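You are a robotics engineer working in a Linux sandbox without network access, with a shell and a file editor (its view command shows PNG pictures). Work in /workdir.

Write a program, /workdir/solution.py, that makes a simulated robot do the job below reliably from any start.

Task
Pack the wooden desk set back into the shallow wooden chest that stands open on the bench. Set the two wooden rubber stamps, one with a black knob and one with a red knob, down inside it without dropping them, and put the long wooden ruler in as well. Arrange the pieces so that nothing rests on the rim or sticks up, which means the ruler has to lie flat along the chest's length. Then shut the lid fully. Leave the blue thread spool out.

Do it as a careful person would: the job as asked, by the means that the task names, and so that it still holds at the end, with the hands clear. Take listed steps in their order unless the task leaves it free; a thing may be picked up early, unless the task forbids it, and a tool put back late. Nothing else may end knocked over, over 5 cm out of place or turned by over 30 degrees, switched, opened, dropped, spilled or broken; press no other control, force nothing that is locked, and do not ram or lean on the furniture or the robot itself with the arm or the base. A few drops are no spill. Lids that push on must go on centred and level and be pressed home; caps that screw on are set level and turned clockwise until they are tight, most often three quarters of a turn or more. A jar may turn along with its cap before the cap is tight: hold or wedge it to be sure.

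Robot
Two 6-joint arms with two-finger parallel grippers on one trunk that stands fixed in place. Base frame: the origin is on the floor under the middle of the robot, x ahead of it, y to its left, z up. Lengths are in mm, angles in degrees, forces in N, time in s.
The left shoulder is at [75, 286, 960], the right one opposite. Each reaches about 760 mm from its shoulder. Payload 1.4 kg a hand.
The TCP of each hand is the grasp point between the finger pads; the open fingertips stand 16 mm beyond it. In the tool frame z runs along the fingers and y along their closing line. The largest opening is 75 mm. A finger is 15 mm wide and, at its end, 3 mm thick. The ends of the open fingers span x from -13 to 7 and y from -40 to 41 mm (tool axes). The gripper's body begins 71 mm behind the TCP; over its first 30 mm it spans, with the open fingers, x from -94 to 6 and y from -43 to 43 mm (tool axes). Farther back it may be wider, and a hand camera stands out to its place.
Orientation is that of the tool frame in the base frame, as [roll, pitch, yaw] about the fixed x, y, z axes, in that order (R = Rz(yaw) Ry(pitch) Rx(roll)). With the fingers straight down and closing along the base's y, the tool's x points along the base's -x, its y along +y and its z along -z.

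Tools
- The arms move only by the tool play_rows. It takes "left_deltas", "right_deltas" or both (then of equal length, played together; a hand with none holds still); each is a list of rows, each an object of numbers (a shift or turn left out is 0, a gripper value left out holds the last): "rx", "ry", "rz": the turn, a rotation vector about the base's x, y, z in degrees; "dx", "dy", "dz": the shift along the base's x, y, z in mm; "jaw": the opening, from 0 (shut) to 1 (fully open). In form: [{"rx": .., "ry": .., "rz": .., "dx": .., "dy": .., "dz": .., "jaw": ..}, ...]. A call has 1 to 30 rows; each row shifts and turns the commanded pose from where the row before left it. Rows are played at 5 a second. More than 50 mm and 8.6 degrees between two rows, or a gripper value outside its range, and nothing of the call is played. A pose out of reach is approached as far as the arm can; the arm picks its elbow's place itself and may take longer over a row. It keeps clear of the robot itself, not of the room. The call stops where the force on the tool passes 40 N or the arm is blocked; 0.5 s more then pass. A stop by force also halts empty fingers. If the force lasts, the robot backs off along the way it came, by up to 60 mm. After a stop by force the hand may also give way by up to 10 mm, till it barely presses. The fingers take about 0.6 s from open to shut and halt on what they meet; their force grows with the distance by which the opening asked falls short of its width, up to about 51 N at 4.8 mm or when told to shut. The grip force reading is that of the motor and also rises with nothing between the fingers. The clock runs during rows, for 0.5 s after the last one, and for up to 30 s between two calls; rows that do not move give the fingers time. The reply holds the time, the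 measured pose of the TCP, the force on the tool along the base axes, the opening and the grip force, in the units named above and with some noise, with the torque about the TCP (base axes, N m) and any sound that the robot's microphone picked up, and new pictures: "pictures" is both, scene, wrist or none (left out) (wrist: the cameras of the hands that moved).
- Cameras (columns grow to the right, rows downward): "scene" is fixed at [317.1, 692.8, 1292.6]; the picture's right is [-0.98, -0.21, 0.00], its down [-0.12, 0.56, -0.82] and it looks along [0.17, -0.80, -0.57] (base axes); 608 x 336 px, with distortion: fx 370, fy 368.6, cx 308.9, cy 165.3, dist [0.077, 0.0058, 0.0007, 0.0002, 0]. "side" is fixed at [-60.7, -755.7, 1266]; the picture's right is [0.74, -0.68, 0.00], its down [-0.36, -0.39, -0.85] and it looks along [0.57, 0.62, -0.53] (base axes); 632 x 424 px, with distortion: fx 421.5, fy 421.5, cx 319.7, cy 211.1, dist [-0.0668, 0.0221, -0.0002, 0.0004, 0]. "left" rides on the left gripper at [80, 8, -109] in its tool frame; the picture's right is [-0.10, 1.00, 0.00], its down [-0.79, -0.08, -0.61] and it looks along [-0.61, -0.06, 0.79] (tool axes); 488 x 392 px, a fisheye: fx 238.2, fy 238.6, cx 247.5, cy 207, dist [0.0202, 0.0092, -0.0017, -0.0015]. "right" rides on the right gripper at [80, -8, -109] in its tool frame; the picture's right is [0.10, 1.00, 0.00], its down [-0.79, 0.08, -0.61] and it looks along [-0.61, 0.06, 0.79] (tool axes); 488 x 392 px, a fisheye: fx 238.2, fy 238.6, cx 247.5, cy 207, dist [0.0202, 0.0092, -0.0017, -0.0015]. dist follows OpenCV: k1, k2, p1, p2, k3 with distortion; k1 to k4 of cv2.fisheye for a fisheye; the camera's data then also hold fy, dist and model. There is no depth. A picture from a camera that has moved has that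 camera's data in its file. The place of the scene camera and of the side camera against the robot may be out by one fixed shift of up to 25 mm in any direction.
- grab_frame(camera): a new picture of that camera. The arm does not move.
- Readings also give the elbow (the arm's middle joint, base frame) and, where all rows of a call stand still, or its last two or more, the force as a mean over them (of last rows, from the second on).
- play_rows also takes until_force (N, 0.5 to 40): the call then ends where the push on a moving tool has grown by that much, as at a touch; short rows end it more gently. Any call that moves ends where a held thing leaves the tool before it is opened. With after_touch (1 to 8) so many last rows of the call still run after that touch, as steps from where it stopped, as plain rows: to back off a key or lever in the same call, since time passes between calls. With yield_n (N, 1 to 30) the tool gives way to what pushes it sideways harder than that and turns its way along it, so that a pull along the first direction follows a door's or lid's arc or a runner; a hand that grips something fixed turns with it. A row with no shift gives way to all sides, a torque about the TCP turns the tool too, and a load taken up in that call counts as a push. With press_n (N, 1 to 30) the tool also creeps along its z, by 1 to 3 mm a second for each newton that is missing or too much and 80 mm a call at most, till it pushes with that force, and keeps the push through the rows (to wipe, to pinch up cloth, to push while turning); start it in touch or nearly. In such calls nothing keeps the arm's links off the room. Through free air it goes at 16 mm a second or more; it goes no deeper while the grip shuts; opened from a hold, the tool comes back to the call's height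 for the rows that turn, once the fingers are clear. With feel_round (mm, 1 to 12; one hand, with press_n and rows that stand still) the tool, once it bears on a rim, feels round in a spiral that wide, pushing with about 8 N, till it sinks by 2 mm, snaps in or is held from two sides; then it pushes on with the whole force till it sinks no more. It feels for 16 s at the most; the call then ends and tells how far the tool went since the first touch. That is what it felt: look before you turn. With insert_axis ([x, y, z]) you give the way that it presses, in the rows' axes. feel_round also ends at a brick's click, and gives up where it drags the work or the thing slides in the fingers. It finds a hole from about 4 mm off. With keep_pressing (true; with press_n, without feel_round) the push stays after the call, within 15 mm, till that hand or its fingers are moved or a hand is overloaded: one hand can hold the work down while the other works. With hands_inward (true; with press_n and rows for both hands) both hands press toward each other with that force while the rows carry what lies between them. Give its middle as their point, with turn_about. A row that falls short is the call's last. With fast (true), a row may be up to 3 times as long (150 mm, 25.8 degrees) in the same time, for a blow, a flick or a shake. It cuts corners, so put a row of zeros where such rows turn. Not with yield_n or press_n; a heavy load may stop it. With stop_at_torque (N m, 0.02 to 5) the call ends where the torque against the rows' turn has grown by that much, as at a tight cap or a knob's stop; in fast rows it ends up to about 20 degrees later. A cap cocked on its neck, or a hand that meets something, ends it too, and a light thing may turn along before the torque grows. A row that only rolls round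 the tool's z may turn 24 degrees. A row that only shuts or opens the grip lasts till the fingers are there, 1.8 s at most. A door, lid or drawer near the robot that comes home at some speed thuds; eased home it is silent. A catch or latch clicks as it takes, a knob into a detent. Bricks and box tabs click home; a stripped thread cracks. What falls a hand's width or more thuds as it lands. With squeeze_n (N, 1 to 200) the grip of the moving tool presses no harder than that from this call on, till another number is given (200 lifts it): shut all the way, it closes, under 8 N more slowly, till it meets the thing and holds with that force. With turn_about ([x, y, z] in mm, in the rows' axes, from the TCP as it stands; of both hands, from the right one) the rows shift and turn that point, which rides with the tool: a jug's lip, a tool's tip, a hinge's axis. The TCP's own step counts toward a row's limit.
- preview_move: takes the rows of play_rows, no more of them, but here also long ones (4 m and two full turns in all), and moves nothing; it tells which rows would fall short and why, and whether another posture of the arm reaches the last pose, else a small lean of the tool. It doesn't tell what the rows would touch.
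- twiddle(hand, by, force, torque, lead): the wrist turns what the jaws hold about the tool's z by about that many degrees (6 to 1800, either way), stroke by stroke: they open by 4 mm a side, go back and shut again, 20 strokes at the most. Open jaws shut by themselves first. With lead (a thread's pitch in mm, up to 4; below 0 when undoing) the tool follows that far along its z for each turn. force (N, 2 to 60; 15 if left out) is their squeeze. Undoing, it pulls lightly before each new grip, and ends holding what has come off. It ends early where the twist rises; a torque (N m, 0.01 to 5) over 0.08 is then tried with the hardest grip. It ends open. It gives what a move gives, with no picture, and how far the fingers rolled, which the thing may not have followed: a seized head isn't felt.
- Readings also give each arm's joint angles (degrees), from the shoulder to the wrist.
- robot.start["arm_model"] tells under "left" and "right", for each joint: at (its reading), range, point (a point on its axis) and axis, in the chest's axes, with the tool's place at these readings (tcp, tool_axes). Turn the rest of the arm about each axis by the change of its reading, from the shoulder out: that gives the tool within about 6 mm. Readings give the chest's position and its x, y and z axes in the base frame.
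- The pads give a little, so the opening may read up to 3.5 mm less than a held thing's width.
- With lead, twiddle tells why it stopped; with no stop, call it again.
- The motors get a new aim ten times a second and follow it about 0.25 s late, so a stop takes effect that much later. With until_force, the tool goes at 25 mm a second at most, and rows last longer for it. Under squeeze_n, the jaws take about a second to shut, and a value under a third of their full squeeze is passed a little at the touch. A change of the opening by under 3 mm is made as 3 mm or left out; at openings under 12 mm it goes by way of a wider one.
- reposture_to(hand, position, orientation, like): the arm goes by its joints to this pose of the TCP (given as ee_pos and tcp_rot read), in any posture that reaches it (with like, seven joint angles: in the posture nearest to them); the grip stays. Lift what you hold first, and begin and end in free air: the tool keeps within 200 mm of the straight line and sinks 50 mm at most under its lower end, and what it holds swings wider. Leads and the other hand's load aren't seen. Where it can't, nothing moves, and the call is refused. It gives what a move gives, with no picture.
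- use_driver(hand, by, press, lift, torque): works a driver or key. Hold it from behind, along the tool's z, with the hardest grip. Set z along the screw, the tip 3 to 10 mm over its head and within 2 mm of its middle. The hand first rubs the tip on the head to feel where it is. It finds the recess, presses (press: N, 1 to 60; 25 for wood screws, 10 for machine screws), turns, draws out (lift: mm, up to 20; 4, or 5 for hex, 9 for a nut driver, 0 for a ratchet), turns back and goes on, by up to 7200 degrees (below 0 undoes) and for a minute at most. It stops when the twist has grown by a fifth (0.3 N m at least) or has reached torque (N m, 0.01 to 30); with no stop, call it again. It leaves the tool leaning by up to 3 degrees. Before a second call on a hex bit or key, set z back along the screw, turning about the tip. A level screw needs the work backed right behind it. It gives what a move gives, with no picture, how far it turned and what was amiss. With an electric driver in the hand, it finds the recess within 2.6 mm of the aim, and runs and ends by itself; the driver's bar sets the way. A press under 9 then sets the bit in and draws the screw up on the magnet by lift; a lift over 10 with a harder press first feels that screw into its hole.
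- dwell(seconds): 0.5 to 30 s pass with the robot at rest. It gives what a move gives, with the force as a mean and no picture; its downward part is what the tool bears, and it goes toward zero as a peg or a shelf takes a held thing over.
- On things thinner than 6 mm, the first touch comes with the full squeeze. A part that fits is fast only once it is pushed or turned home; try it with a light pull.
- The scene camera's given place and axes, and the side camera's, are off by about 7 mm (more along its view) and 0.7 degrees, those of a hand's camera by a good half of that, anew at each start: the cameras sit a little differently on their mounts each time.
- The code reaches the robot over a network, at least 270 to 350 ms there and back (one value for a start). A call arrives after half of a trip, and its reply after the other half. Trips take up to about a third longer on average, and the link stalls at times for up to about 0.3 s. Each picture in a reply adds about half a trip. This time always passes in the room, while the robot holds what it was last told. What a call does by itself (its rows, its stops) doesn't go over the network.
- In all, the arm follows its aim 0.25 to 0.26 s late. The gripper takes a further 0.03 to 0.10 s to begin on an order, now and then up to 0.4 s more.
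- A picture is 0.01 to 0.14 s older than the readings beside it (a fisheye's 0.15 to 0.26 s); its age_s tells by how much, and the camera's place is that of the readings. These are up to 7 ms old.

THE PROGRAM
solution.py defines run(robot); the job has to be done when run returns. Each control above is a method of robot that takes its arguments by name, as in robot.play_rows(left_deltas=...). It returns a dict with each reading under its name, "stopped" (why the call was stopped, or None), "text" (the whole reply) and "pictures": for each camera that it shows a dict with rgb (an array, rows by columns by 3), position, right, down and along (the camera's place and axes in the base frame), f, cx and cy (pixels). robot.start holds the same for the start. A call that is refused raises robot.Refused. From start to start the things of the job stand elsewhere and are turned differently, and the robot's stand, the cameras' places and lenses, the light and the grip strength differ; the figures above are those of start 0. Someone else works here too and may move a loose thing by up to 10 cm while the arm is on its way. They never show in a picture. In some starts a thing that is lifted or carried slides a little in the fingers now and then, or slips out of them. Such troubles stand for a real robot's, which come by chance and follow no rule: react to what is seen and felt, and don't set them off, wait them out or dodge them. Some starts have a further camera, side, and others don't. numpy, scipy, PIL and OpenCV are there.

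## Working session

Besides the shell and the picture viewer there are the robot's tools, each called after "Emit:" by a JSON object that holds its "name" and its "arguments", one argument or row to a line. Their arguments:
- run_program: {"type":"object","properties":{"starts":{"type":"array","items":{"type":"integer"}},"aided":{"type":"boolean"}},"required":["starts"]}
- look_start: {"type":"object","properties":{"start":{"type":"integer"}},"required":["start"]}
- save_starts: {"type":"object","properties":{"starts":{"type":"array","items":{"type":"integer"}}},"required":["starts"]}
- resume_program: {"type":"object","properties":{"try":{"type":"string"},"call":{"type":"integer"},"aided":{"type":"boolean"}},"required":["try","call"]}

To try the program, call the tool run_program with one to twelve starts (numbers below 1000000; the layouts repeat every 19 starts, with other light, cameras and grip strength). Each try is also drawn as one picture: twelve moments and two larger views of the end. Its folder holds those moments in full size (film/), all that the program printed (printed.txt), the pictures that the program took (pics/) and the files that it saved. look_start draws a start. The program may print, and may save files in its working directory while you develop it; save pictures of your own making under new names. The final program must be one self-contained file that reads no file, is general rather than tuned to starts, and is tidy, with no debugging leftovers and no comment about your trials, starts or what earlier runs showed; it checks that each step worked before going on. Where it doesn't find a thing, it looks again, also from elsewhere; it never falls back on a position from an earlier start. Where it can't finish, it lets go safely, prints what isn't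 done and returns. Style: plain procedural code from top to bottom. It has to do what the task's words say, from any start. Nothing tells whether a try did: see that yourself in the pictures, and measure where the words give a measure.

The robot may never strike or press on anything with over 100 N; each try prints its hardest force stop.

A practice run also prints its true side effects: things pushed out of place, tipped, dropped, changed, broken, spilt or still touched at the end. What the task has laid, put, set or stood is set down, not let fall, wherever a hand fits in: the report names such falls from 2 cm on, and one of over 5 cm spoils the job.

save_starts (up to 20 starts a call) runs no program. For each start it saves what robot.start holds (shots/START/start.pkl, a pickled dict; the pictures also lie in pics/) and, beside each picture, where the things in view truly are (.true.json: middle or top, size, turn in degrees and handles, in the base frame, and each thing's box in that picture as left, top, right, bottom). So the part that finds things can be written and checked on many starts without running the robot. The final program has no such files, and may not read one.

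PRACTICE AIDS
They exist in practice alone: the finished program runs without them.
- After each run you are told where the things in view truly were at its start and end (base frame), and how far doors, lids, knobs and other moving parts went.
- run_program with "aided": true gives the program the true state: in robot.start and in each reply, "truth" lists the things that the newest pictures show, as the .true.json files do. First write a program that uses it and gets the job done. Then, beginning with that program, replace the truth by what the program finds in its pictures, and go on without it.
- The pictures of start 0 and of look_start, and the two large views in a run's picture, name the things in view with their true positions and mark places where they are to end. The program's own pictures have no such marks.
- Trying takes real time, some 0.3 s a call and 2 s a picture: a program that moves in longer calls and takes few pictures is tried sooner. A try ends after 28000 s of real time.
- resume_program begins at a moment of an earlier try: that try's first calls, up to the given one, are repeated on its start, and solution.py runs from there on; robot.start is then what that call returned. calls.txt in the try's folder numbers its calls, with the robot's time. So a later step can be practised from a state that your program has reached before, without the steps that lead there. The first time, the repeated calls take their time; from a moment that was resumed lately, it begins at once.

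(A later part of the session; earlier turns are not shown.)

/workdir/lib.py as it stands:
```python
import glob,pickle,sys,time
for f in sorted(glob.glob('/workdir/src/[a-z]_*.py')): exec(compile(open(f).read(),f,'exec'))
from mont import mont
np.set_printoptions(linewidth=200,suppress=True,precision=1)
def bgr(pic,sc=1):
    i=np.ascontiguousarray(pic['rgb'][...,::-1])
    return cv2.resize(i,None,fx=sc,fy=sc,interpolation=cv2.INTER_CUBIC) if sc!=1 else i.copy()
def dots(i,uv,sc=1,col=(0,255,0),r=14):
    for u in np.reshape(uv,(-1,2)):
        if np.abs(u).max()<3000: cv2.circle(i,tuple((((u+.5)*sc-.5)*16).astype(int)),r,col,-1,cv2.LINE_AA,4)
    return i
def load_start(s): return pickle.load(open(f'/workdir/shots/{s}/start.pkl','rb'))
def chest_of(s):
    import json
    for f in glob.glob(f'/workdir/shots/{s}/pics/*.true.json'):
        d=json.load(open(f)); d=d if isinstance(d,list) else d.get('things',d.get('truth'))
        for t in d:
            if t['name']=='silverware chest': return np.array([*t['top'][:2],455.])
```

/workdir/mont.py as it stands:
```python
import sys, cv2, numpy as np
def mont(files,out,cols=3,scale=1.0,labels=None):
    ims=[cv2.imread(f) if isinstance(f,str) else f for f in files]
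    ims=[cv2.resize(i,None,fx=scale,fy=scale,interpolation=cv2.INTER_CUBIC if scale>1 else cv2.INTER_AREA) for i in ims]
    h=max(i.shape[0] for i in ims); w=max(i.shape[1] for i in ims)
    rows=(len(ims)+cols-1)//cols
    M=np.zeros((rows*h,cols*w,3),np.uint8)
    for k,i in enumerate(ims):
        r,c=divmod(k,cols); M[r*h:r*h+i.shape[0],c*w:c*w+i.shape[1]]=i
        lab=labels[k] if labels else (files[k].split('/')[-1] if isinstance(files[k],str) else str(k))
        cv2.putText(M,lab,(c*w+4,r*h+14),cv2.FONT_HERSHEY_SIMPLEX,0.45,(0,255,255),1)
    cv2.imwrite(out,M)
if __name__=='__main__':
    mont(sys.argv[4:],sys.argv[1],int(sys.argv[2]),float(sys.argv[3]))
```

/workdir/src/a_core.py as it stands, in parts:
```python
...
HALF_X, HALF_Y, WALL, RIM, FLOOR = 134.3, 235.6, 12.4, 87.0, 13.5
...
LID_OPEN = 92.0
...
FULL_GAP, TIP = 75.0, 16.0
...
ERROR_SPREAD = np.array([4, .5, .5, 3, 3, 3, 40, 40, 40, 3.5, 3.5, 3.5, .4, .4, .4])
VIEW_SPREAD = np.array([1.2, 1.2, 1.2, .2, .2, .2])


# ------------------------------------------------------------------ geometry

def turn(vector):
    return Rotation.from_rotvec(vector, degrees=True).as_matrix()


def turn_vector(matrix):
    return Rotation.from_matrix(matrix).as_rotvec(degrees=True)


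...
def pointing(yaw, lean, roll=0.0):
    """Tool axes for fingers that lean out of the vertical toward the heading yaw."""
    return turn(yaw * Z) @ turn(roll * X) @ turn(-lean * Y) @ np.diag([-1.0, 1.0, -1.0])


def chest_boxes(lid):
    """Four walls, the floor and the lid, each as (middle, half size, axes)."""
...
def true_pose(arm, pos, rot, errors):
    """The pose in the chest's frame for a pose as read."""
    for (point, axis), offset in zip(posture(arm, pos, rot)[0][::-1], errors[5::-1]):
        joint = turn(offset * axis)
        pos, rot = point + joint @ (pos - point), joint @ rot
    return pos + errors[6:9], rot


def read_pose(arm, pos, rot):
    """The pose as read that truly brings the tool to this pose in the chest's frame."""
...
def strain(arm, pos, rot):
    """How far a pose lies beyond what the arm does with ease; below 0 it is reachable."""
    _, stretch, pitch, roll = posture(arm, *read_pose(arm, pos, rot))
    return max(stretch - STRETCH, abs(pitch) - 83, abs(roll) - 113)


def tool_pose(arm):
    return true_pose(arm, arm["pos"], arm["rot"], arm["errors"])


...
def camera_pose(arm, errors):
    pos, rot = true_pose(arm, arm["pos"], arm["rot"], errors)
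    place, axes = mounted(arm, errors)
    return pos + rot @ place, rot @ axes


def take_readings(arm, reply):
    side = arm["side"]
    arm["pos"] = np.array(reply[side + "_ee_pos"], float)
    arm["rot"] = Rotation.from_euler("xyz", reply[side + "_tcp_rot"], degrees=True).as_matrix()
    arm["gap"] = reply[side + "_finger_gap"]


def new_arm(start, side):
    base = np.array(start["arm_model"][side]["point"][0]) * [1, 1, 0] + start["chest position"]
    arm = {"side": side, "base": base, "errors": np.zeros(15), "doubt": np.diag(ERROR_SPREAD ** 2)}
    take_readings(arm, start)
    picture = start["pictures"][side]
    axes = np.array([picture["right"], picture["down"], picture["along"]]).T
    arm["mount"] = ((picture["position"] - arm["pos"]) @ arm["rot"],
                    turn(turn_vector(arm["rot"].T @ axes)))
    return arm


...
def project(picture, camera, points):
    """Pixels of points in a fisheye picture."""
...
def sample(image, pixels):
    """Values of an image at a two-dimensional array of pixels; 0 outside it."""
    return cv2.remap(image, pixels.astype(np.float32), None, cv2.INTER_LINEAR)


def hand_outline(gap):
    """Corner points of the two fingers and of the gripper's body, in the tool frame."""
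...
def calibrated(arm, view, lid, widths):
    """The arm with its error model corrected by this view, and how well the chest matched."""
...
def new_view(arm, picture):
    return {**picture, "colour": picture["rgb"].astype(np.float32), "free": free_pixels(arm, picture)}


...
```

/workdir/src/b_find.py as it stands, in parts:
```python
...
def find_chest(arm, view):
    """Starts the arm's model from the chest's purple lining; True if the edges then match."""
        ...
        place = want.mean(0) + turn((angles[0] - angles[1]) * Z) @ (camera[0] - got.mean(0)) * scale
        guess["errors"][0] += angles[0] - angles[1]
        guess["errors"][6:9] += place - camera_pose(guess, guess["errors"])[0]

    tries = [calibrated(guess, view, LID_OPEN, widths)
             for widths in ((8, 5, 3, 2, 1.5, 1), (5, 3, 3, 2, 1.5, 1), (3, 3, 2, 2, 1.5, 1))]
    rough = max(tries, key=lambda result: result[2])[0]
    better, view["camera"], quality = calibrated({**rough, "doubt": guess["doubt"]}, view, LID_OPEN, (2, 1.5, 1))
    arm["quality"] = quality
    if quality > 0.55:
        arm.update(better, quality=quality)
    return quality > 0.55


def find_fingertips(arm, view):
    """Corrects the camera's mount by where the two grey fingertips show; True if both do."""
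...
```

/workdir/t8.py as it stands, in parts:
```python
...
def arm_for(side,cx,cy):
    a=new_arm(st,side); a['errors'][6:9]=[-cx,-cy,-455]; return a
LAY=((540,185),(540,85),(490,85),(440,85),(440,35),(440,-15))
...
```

```bash
cd /workdir && cat > src/c_move.py <<'EOF'


# ------------------------------------------------------------------ moving

class Unfinished(Exception):
    """A step of the job could not be done."""


def play(arm, rows, **options):
    """Plays the rows and returns the last reply; it ends early if the robot stops."""
    for first in range(0, len(rows), 30):
        reply = arm["robot"].play_rows(**{arm["side"] + "_deltas": rows[first:first + 30]}, **options)
        take_readings(arm, reply)
        if reply["stopped"]:
            break
    return reply


def rows_through(arm, poses, pace):
    """Rows that lead from the pose as it now reads through poses in the chest's frame."""
    rows, pos, rot = [], arm["pos"], arm["rot"]
    for pose in poses:
        next_pos, next_rot = read_pose(arm, *pose)
        step = np.r_[next_pos - pos, turn_vector(next_rot @ rot.T)]
        count = int(max(np.linalg.norm(step[:3]) / pace, np.linalg.norm(step[3:]) / min(pace / 3, 7))) + 1
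        rows += [dict(zip(("dx", "dy", "dz", "rx", "ry", "rz"), (step / count).tolist()))] * count
        pos, rot = next_pos, next_rot
    return rows


def move(arm, pos, rot, pace=35):
    """One straight move; False if the robot stopped on the way."""
    return not play(arm, rows_through(arm, [(pos, rot)], pace))["stopped"]


def miss(arm, pos, rot):
    """How far the tool is from a pose; a degree counts as two millimetres."""
    now_pos, now_rot = tool_pose(arm)
    return max(np.linalg.norm(now_pos - pos), 2 * np.linalg.norm(turn_vector(now_rot @ rot.T)))


def go(arm, pos, rot, within=2.0, pace=35):
    """Moves through free air and makes up for the soft joints; True if the pose is reached."""
    for _ in range(6):
        if miss(arm, pos, rot) < within:
            return True
        if not move(arm, pos, rot, pace) or miss(arm, pos, rot) > 35:
            return False
    return miss(arm, pos, rot) < 3 * within


def shift(arm, way, pace=20):
    pos, rot = tool_pose(arm)
    return move(arm, pos + way, rot, pace)


def travel(arm, pos, rot, within=6.0):
    """Goes to a pose by way of a height at which the hand and its load clear everything."""
    height = tool_pose(arm)[0][2]
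    if height < CLEAR_HEIGHT - 8 and not shift(arm, (CLEAR_HEIGHT - height) * Z):
        return False
    over = np.r_[pos[:2], max(pos[2], CLEAR_HEIGHT)]
    return go(arm, over, rot, 15) and go(arm, pos, rot, within, 20)


def set_jaw(arm, gap, rows=2, squeeze=25):
    gaps = np.linspace(arm["gap"], gap, rows + 1)[1:].clip(0, FULL_GAP)
    play(arm, [{"jaw": g / FULL_GAP} for g in gaps.tolist()], squeeze_n=squeeze)


def park(arm):
    """Takes the hand up and back to its own side."""
    side = np.sign(arm["base"][1])
    pos, rot = true_pose(arm, arm["base"] + [220, 30 * side, 20], pointing(0, 0), arm["errors"])
    if miss(arm, pos, rot) > 40:
        height = tool_pose(arm)[0][2]
        shift(arm, max(CLEAR_HEIGHT - height, 0) * Z)
        go(arm, pos, rot, 20, 45)


def look(arm, lid=LID_OPEN):
    """A picture of the hand's camera, which also corrects the arm's model."""
    reply = play(arm, [{"dx": 0.0}], pictures="wrist")
    view = new_view(arm, reply["pictures"][arm["side"]])
    if not arm["tips_found"] and arm["gap"] > FULL_GAP - 2:
        arm["tips_found"] = find_fingertips(arm, view)
    better, _, view["quality"] = max((calibrated(arm, view, lid, widths) for widths in SEARCHES),
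                                     key=lambda result: result[2])
    if view["quality"] > GOOD_MATCH:
        arm.update(better)
    view["camera"] = camera_pose(arm, arm["errors"])
    return view


def hand_points(gap):
    """Points all over the fingers, the gripper's body, the wrist and the camera, in the tool frame."""
    wrist = list(itertools.product((-90, 2), (-42, 42), (-130, -240)))
    camera = list(itertools.product((20, 106), (-26, 26), (-100, -138)))
    shares = np.linspace(0, 1, 9)[:, None, None, None]
    points = np.concatenate([(shares * part[:, None] + (1 - shares) * part).reshape(-1, 3)
                             for part in map(np.array, (*hand_outline(gap), wrist, camera))])
    return points[np.unique(np.rint(points / 5), axis=0, return_index=True)[1]]


def clearance(points, boxes):
    return min(np.linalg.norm(np.maximum(np.abs((points - middle) @ axes) - half, 0), axis=1).min()
               for middle, half, axes in boxes)


def ease(arm, pos, rot, hand, boxes):
    """The smaller of the hand's room and the arm's reach to spare at a pose, in mm."""
    spare = 8 - strain(arm, pos, rot)
    return min(spare, clearance(pos + hand @ rot.T, boxes), 25) if spare > 0 else spare


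def heading_to(arm, pos):
    way = pos - true_pose(arm, arm["base"], pointing(0, 0), arm["errors"] * (np.arange(15) > 5))[0]
    return np.degrees(np.arctan2(way[1], way[0]))
EOF
python3 - <<'EOF'
import re
s=open('/workdir/src/a_core.py').read()
s=s.replace('''VIEW_SPREAD = np.array([1.2, 1.2, 1.2, .2, .2, .2])
''','''VIEW_SPREAD = np.array([1.2, 1.2, 1.2, .2, .2, .2])
SEARCHES, GOOD_MATCH = ((5, 3, 2, 1.5, 1), (2, 1.5, 1)), 0.5

# A stamp, the ruler, and the height at which a hand and its load clear them and the rim.
KNOB_HEIGHT, KNOB_RADIUS, STAMP_HEIGHT = 60.0, 13.7, 75.0
RULER_LENGTH, RULER_WIDTH = 312.0, 34.0
CLEAR_HEIGHT = 175.0
''')
s=s.replace('''def new_arm(start, side):
    base = np.array(start["arm_model"][side]["point"][0]) * [1, 1, 0] + start["chest position"]
    arm = {"side": side, "base": base, "errors": np.zeros(15), "doubt": np.diag(ERROR_SPREAD ** 2)}
''','''def new_arm(robot, side):
    start = robot.start
    base = np.array(start["arm_model"][side]["point"][0]) * [1, 1, 0] + start["chest position"]
    arm = {"robot": robot, "side": side, "base": base, "tips_found": False,
           "errors": np.zeros(15), "doubt": np.diag(ERROR_SPREAD ** 2)}
''')
open('/workdir/src/a_core.py','w').write(s)
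s=open('/workdir/src/b_find.py').read()
s=s.replace('''    arm["quality"] = quality
    if quality > 0.55:
        arm.update(better, quality=quality)
    return quality > 0.55
''','''    if quality > GOOD_MATCH:
        arm.update(errors=better["errors"], doubt=0.9 * better["doubt"] + 0.1 * guess["doubt"])
    return quality > GOOD_MATCH
''')
open('/workdir/src/b_find.py','w').write(s)
s=open('/workdir/lib.py').read()
s+='''
class FakeRobot:
    def __init__(s,start): s.start=start
'''
open('/workdir/lib.py','w').write(s)
s=open('/workdir/t8.py').read()
s=s.replace("new_arm(st,side)","new_arm(FakeRobot(st),side)")
open('/workdir/t8.py','w').write(s)
EOF
cat > t10.py <<'EOF'
from t8 import *
H=hand_points(46)
boxes=chest_boxes(92); boxes=boxes[:4]+boxes[5:]
for cx,cy in LAY:
    a=arm_for('right',cx,cy)
    out=[]
    for t in np.arange(0,1.11,.2):
        off,lean,roll,lane=30+58*t,5+24*t,28*t,-55+28*t
        R=pointing(90,lean,-roll); tip=np.array([lane,-223+12+156-off,FLOOR+3+17*np.sin(np.radians(roll))]); p=tip-16*R[:,2]
        s=strain(a,p,R); c=clearance(p+H@R.T,boxes)
        lp=min(lean,20); Rp=pointing(90,lp)
        xs=[x for x in range(100,-100,-5) if strain(a,np.array([x,-403-off,-10])-16*Rp[:,2],Rp)<-3]
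        out.append('t%.1f s%d c%d x%s'%(t,s,c,xs[0] if xs else None))
    print(cx,cy,' | '.join(out))
EOF
python3 t10.py
```

```text
(1438, 3)
540 185 t0.0 s119 c19 x-40 | t0.2 s83 c16 x-35 | t0.4 s51 c12 x-30 | t0.6 s22 c5 x-30 | t0.8 s-2 c0 x-35 | t1.0 s-21 c0 x-35
540 85 t0.0 s58 c19 x-35 | t0.2 s25 c16 x-35 | t0.4 s-4 c12 x-40 | t0.6 s-30 c5 x-50 | t0.8 s-50 c0 x-55 | t1.0 s-47 c0 x-60
490 85 t0.0 s23 c19 x15 | t0.2 s-10 c16 x15 | t0.4 s-40 c12 x10 | t0.6 s-57 c5 x0 | t0.8 s-54 c0 x-5 | t1.0 s-41 c0 x-10
440 85 t0.0 s-9 c19 x65 | t0.2 s-43 c16 x65 | t0.4 s-64 c12 x60 | t0.6 s-58 c5 x50 | t0.8 s-44 c0 x45 | t1.0 s-30 c0 x40
440 35 t0.0 s-39 c19 x60 | t0.2 s-61 c16 x55 | t0.4 s-59 c12 x45 | t0.6 s-52 c5 xNone | t0.8 s-38 c0 xNone | t1.0 s-26 c0 xNone
440 -15 t0.0 s-58 c19 x50 | t0.2 s-55 c16 x40 | t0.4 s-52 c12 xNone | t0.6 s-47 c5 xNone | t0.8 s-35 c0 xNone | t1.0 s-24 c0 xNone
```

```bash
cd /workdir && cat > t10.py <<'EOF'
from t8 import *
def hp(gap,side):
    wrist = list(itertools.product((-90, 2), (-42, 42), (-130, -240)))
    camera = list(itertools.product((68, 106), (-8-19, -8+19), (-102, -138)))
    shares = np.linspace(0, 1, 9)[:, None, None, None]
    return [(shares * part[:, None] + (1 - shares) * part).reshape(-1, 3) for part in map(np.array, (*hand_outline(gap), wrist, camera))]
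P=hp(44,'right'); H=np.concatenate(P); H=H[np.unique(np.rint(H/5),axis=0,return_index=True)[1]]
boxes=chest_boxes(92); boxes=boxes[:4]+boxes[5:]
def pose(off,lean,roll,lane,yaw=90):
    R=pointing(yaw,lean,-roll); u=turn(yaw*Z)@X
    tip=np.array([lane,-223+12+(156-off)*u[1]+17*abs(u[0]),FLOOR+3+17*np.sin(np.radians(roll))]); return tip-16*R[:,2],R
for t in (0.6,0.8,1):
    p,R=pose(30+58*t,5+24*t,28*t,-55+28*t)
    print(t,[[round(clearance(p+q@R.T,[b])) for b in (boxes[0],boxes[1])] for q in P])
for cx,cy in LAY[:3]:
    a=arm_for('right',cx,cy)
    for off in (60,80,100,120):
        row=[]
        for lean in (10,15,20,25):
            best=None
            for roll in range(0,36,5):
                for lane in range(-75,10,5):
                    p,R=pose(off,lean,roll,lane); s=strain(a,p,R)
                    if s>5: continue
                    c=clearance(p+H@R.T,boxes); sc=min(8-s,c,12)-roll*0.1
                    if best is None or sc>best[0]: best=(sc,roll,lane,round(s),round(c))
            row.append(best and best[1:])
        print(cx,cy,off,row)
EOF
python3 t10.py
```

```text
(1438, 3)
0.6 [[83, 70], [12, 68], [18, 62], [54, 75], [50, 11]]
0.8 [[80, 52], [9, 50], [15, 40], [42, 52], [48, 8]]
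1 [[76, 34], [5, 32], [11, 16], [30, 31], [56, 24]]
540 185 60 [(30, -75, 3, 0), (25, -75, -4, 0), (15, -75, 4, 0), (20, -45, 2, 1)]
540 185 80 [(25, -75, -3, 0), (35, -15, 5, 7), (30, -20, -2, 9), (25, -25, -5, 11)]
540 185 100 [(35, -20, 2, 5), (35, -10, -4, 12), (25, -25, -8, 12), (15, -40, -5, 13)]
540 185 120 [(35, -10, -4, 14), (25, -25, -9, 12), (15, -40, -6, 10), (5, -60, -1, 6)]
540 85 60 [(15, -40, -6, 13), (10, -45, -6, 15), (5, -55, -7, 11), (0, -70, -10, 4)]
540 85 80 [(10, -45, -5, 16), (5, -55, -7, 13), (5, -55, -15, 13), (0, -60, -9, 13)]
540 85 100 [(5, -55, -5, 13), (5, -55, -15, 13), (0, -60, -9, 14), (0, -60, -16, 14)]
540 85 120 [(5, -55, -14, 13), (0, -60, -9, 15), (0, -60, -16, 13), (0, -65, -26, 6)]
490 85 60 [(0, -60, -10, 15), (0, -60, -22, 15), (0, -60, -32, 11), (0, -70, -48, 4)]
490 85 80 [(0, -60, -20, 15), (0, -60, -31, 15), (0, -60, -41, 14), (0, -60, -49, 13)]
490 85 100 [(0, -60, -30, 15), (0, -60, -40, 15), (0, -60, -49, 14), (0, -60, -53, 14)]
490 85 120 [(0, -60, -39, 15), (0, -60, -48, 15), (0, -60, -52, 13), (0, -65, -51, 6)]
```

```bash
cd /workdir && cat > t11.py <<'EOF'
from lib import *
ims=[]
for s in (1,12):
  L=pickle.load(open(f'runs/007_start{s}/log.pkl','rb'))
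  st=L[0][2]; arm=new_arm(FakeRobot(st),'right'); v=new_view(arm,st['pictures']['right']); find_fingertips(arm,v); find_chest(arm,v)
  for n,k,r in L[1:]:
        if 'right' not in r['pictures']: continue
        take_readings(arm,r); v=new_view(arm,r['pictures']['right'])
        arm,cam,q=calibrated(arm,v,92,(5,3,2,1.5,1))
        if abs(cam[0][1]+400)<80 and cam[1][0,2]>0.6:
            i=bgr(v,1.5)
            for y,col in((-640,(0,255,0)),(-680,(0,255,255))):
                P=np.array([(x,y,z) for x in range(-150,151,10) for z in (0,60,120)],float)
                dots(i,project(v,cam,P),1.5,col)
            ims.append(i); print(s,cam[0])
mont(ims[:4],'v/m.png',2)
EOF
python3 t11.py
```

```text
1 [-213.8 -403.1  261.4]
12 [-217.2 -406.6  254.9]
12 [-243.1 -392.5  557.6]
```

View /workdir/v/m.png

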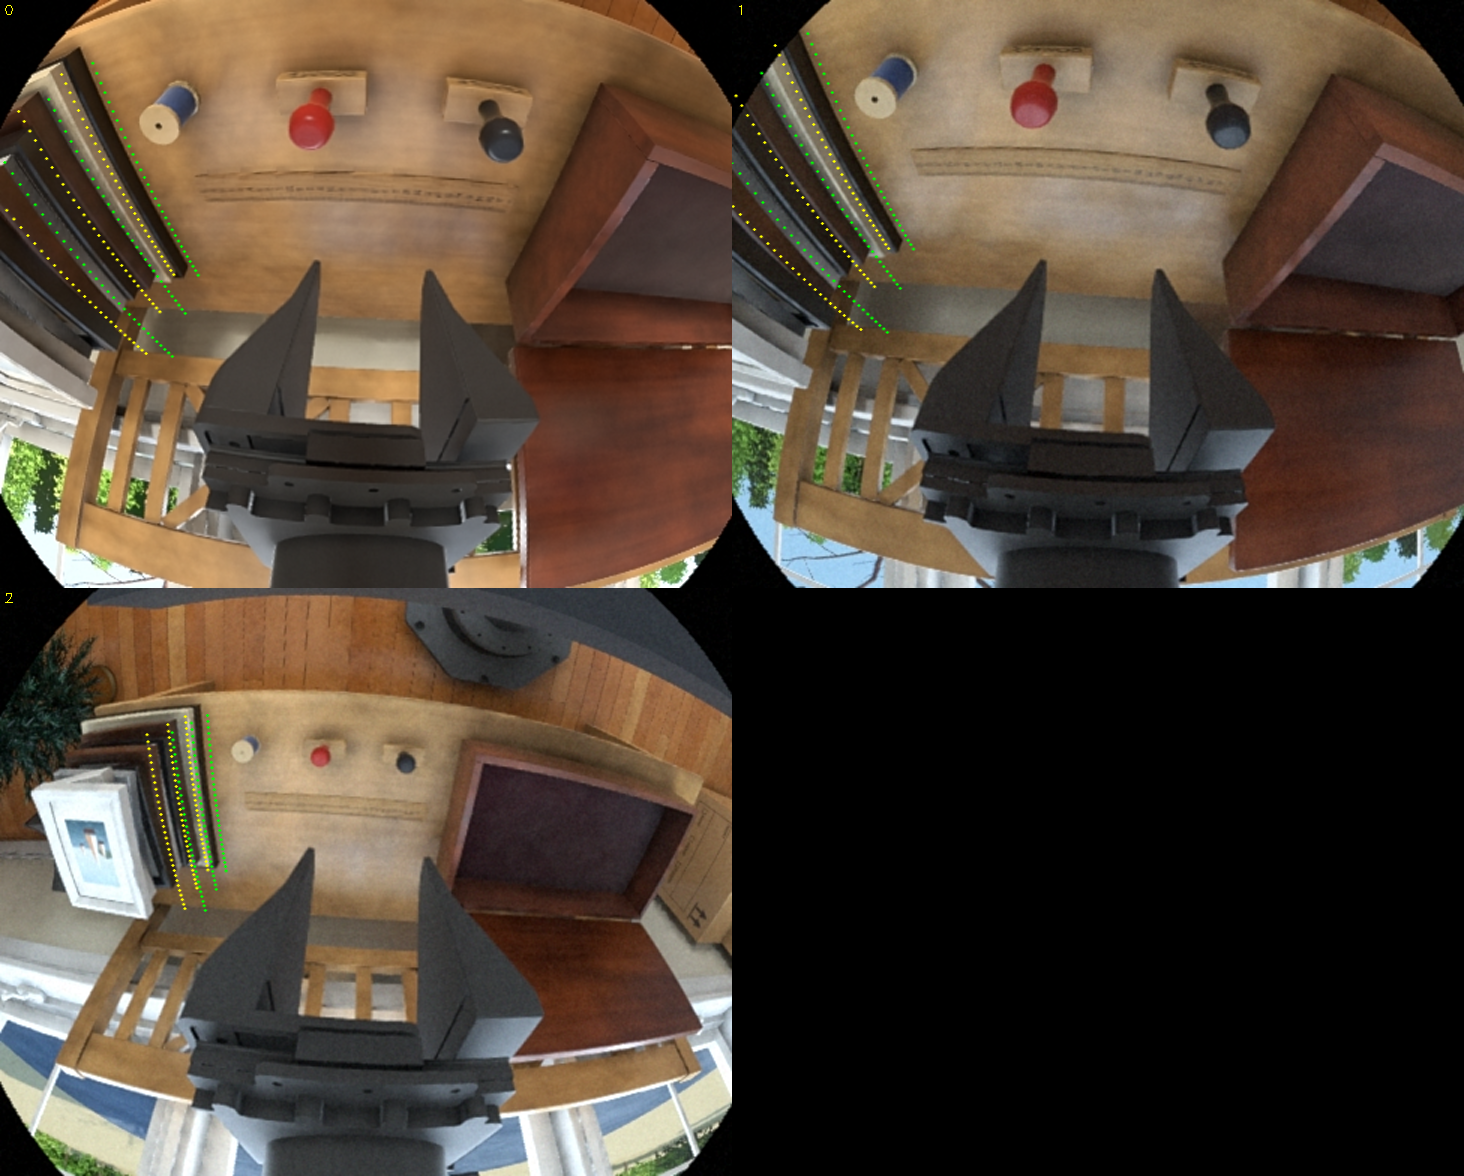

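```bash
cd /workdir && cat > t12.py <<'EOF'
from lib import *
for s in (1,12,5):
  V=[]
  L=pickle.load(open(f'runs/007_start{s}/log.pkl','rb'))
  st=L[0][2]; arm=new_arm(FakeRobot(st),'right'); v=new_view(arm,st['pictures']['right']); find_fingertips(arm,v); find_chest(arm,v)
  for n,k,r in L[1:]:
        if 'right' not in r['pictures']: continue
        take_readings(arm,r); v=new_view(arm,r['pictures']['right'])
        arm,cam,q=calibrated(arm,v,92,(5,3,2,1.5,1)); V.append((v,cam))
  ys=np.arange(-800,-620,2.); zs=np.arange(0,260,2.); xs=np.arange(-60,61,6.)
  P=np.stack(np.meshgrid(xs,ys,zs,indexing='ij'),-1)
  S=[]
  for v,cam in V:
      px=project(v,cam,P).reshape(len(xs)*len(ys),len(zs),2)
      f=sample(v['free'],px).reshape(P.shape[:3]); g=np.log(v['colour'].mean(2)+8)
      if f.mean()>0.8: S.append((sample(g,px).reshape(P.shape[:3])*f).sum(0)/(f.sum(0)+1e-6)); print(s,cam[0])
  S=np.array(S,np.float32); S=np.array([(a-cv2.blur(a,(15,1))) for a in S]); 
  num=cv2.blur(S.mean(0)**2,(15,3)); den=cv2.blur((S**2).mean(0),(15,3))+1e-4; c=num/den
  print([(int(z),int(ys[c[:,i].argmax()]),round(float(c[:,i].max()),2)) for i,z in enumerate(zs) if i%8==0])
EOF
python3 t12.py
```

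```text
1 [-213.8 -403.1  261.4]
[(0, -642, 1.0), (16, -640, 1.0), (32, -622, 1.0), (48, -650, 1.0), (64, -636, 1.0), (80, -688, 1.0), (96, -664, 1.0), (112, -648, 1.0), (128, -624, 1.0), (144, -796, 1.0), (160, -774, 1.0), (176, -758, 1.0), (192, -708, 1.0), (208, -800, 1.0), (224, -800, 1.0), (240, -800, 1.0), (256, -784, 1.0)]
12 [-243.1 -392.5  557.6]
[(0, -734, 1.0), (16, -726, 1.0), (32, -718, 1.0), (48, -708, 1.0), (64, -698, 1.0), (80, -688, 1.0), (96, -680, 1.0), (112, -670, 1.0), (128, -660, 1.0), (144, -652, 1.0), (160, -642, 1.0), (176, -632, 1.0), (192, -622, 1.0), (208, -646, 1.0), (224, -634, 1.0), (240, -800, 1.0), (256, -786, 1.0)]
5 [-247.5 -345.5  556.2]
[(0, -740, 1.0), (16, -732, 1.0), (32, -722, 1.0), (48, -710, 1.0), (64, -700, 1.0), (80, -688, 1.0), (96, -678, 1.0), (112, -666, 1.0), (128, -656, 1.0), (144, -646, 1.0), (160, -634, 1.0), (176, -622, 1.0), (192, -652, 1.0), (208, -638, 0.99), (224, -800, 0.99), (240, -800, 1.0), (256, -778, 1.0)]
```

```bash
cd /workdir && cat > t12.py <<'EOF'
from lib import *
V=[]
L=pickle.load(open(f'runs/007_start12/log.pkl','rb'))
st=L[0][2]; arm=new_arm(FakeRobot(st),'right'); v=new_view(arm,st['pictures']['right']); find_fingertips(arm,v); find_chest(arm,v)
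for n,k,r in L[1:]:
    if 'right' not in r['pictures']: continue
    take_readings(arm,r); v=new_view(arm,r['pictures']['right'])
    arm,cam,q=calibrated(arm,v,92,(5,3,2,1.5,1))
    if abs(cam[0][1]+400)<80 and cam[1][0,2]>0.6: V.append((v,cam))
ims=[]
for y in (-650,-680,-710,-740):
  row=[]
  for v,cam in V:
    xs=np.arange(-200,200,1.); zs=np.arange(260,-10,-1.)
    Xg,Zg=np.meshgrid(xs,zs); P=np.dstack([Xg,np.full_like(Xg,y),Zg])
    i=sample(bgr(v),project(v,cam,P)); i=(255*(i/255)**0.6).astype(np.uint8)
    for z in range(0,260,50): cv2.line(i,(0,260-z),(12,260-z),(0,255,0))
    row.append(i)
  ims.append(np.hstack([row[0][:,:200],row[1][:,200:]])); ims+=row
mont(ims,'v/m.png',3,labels=[str(y) for y in (-650,-680,-710,-740) for _ in range(3)])
EOF
python3 t12.py
```

```text
(no output)
```

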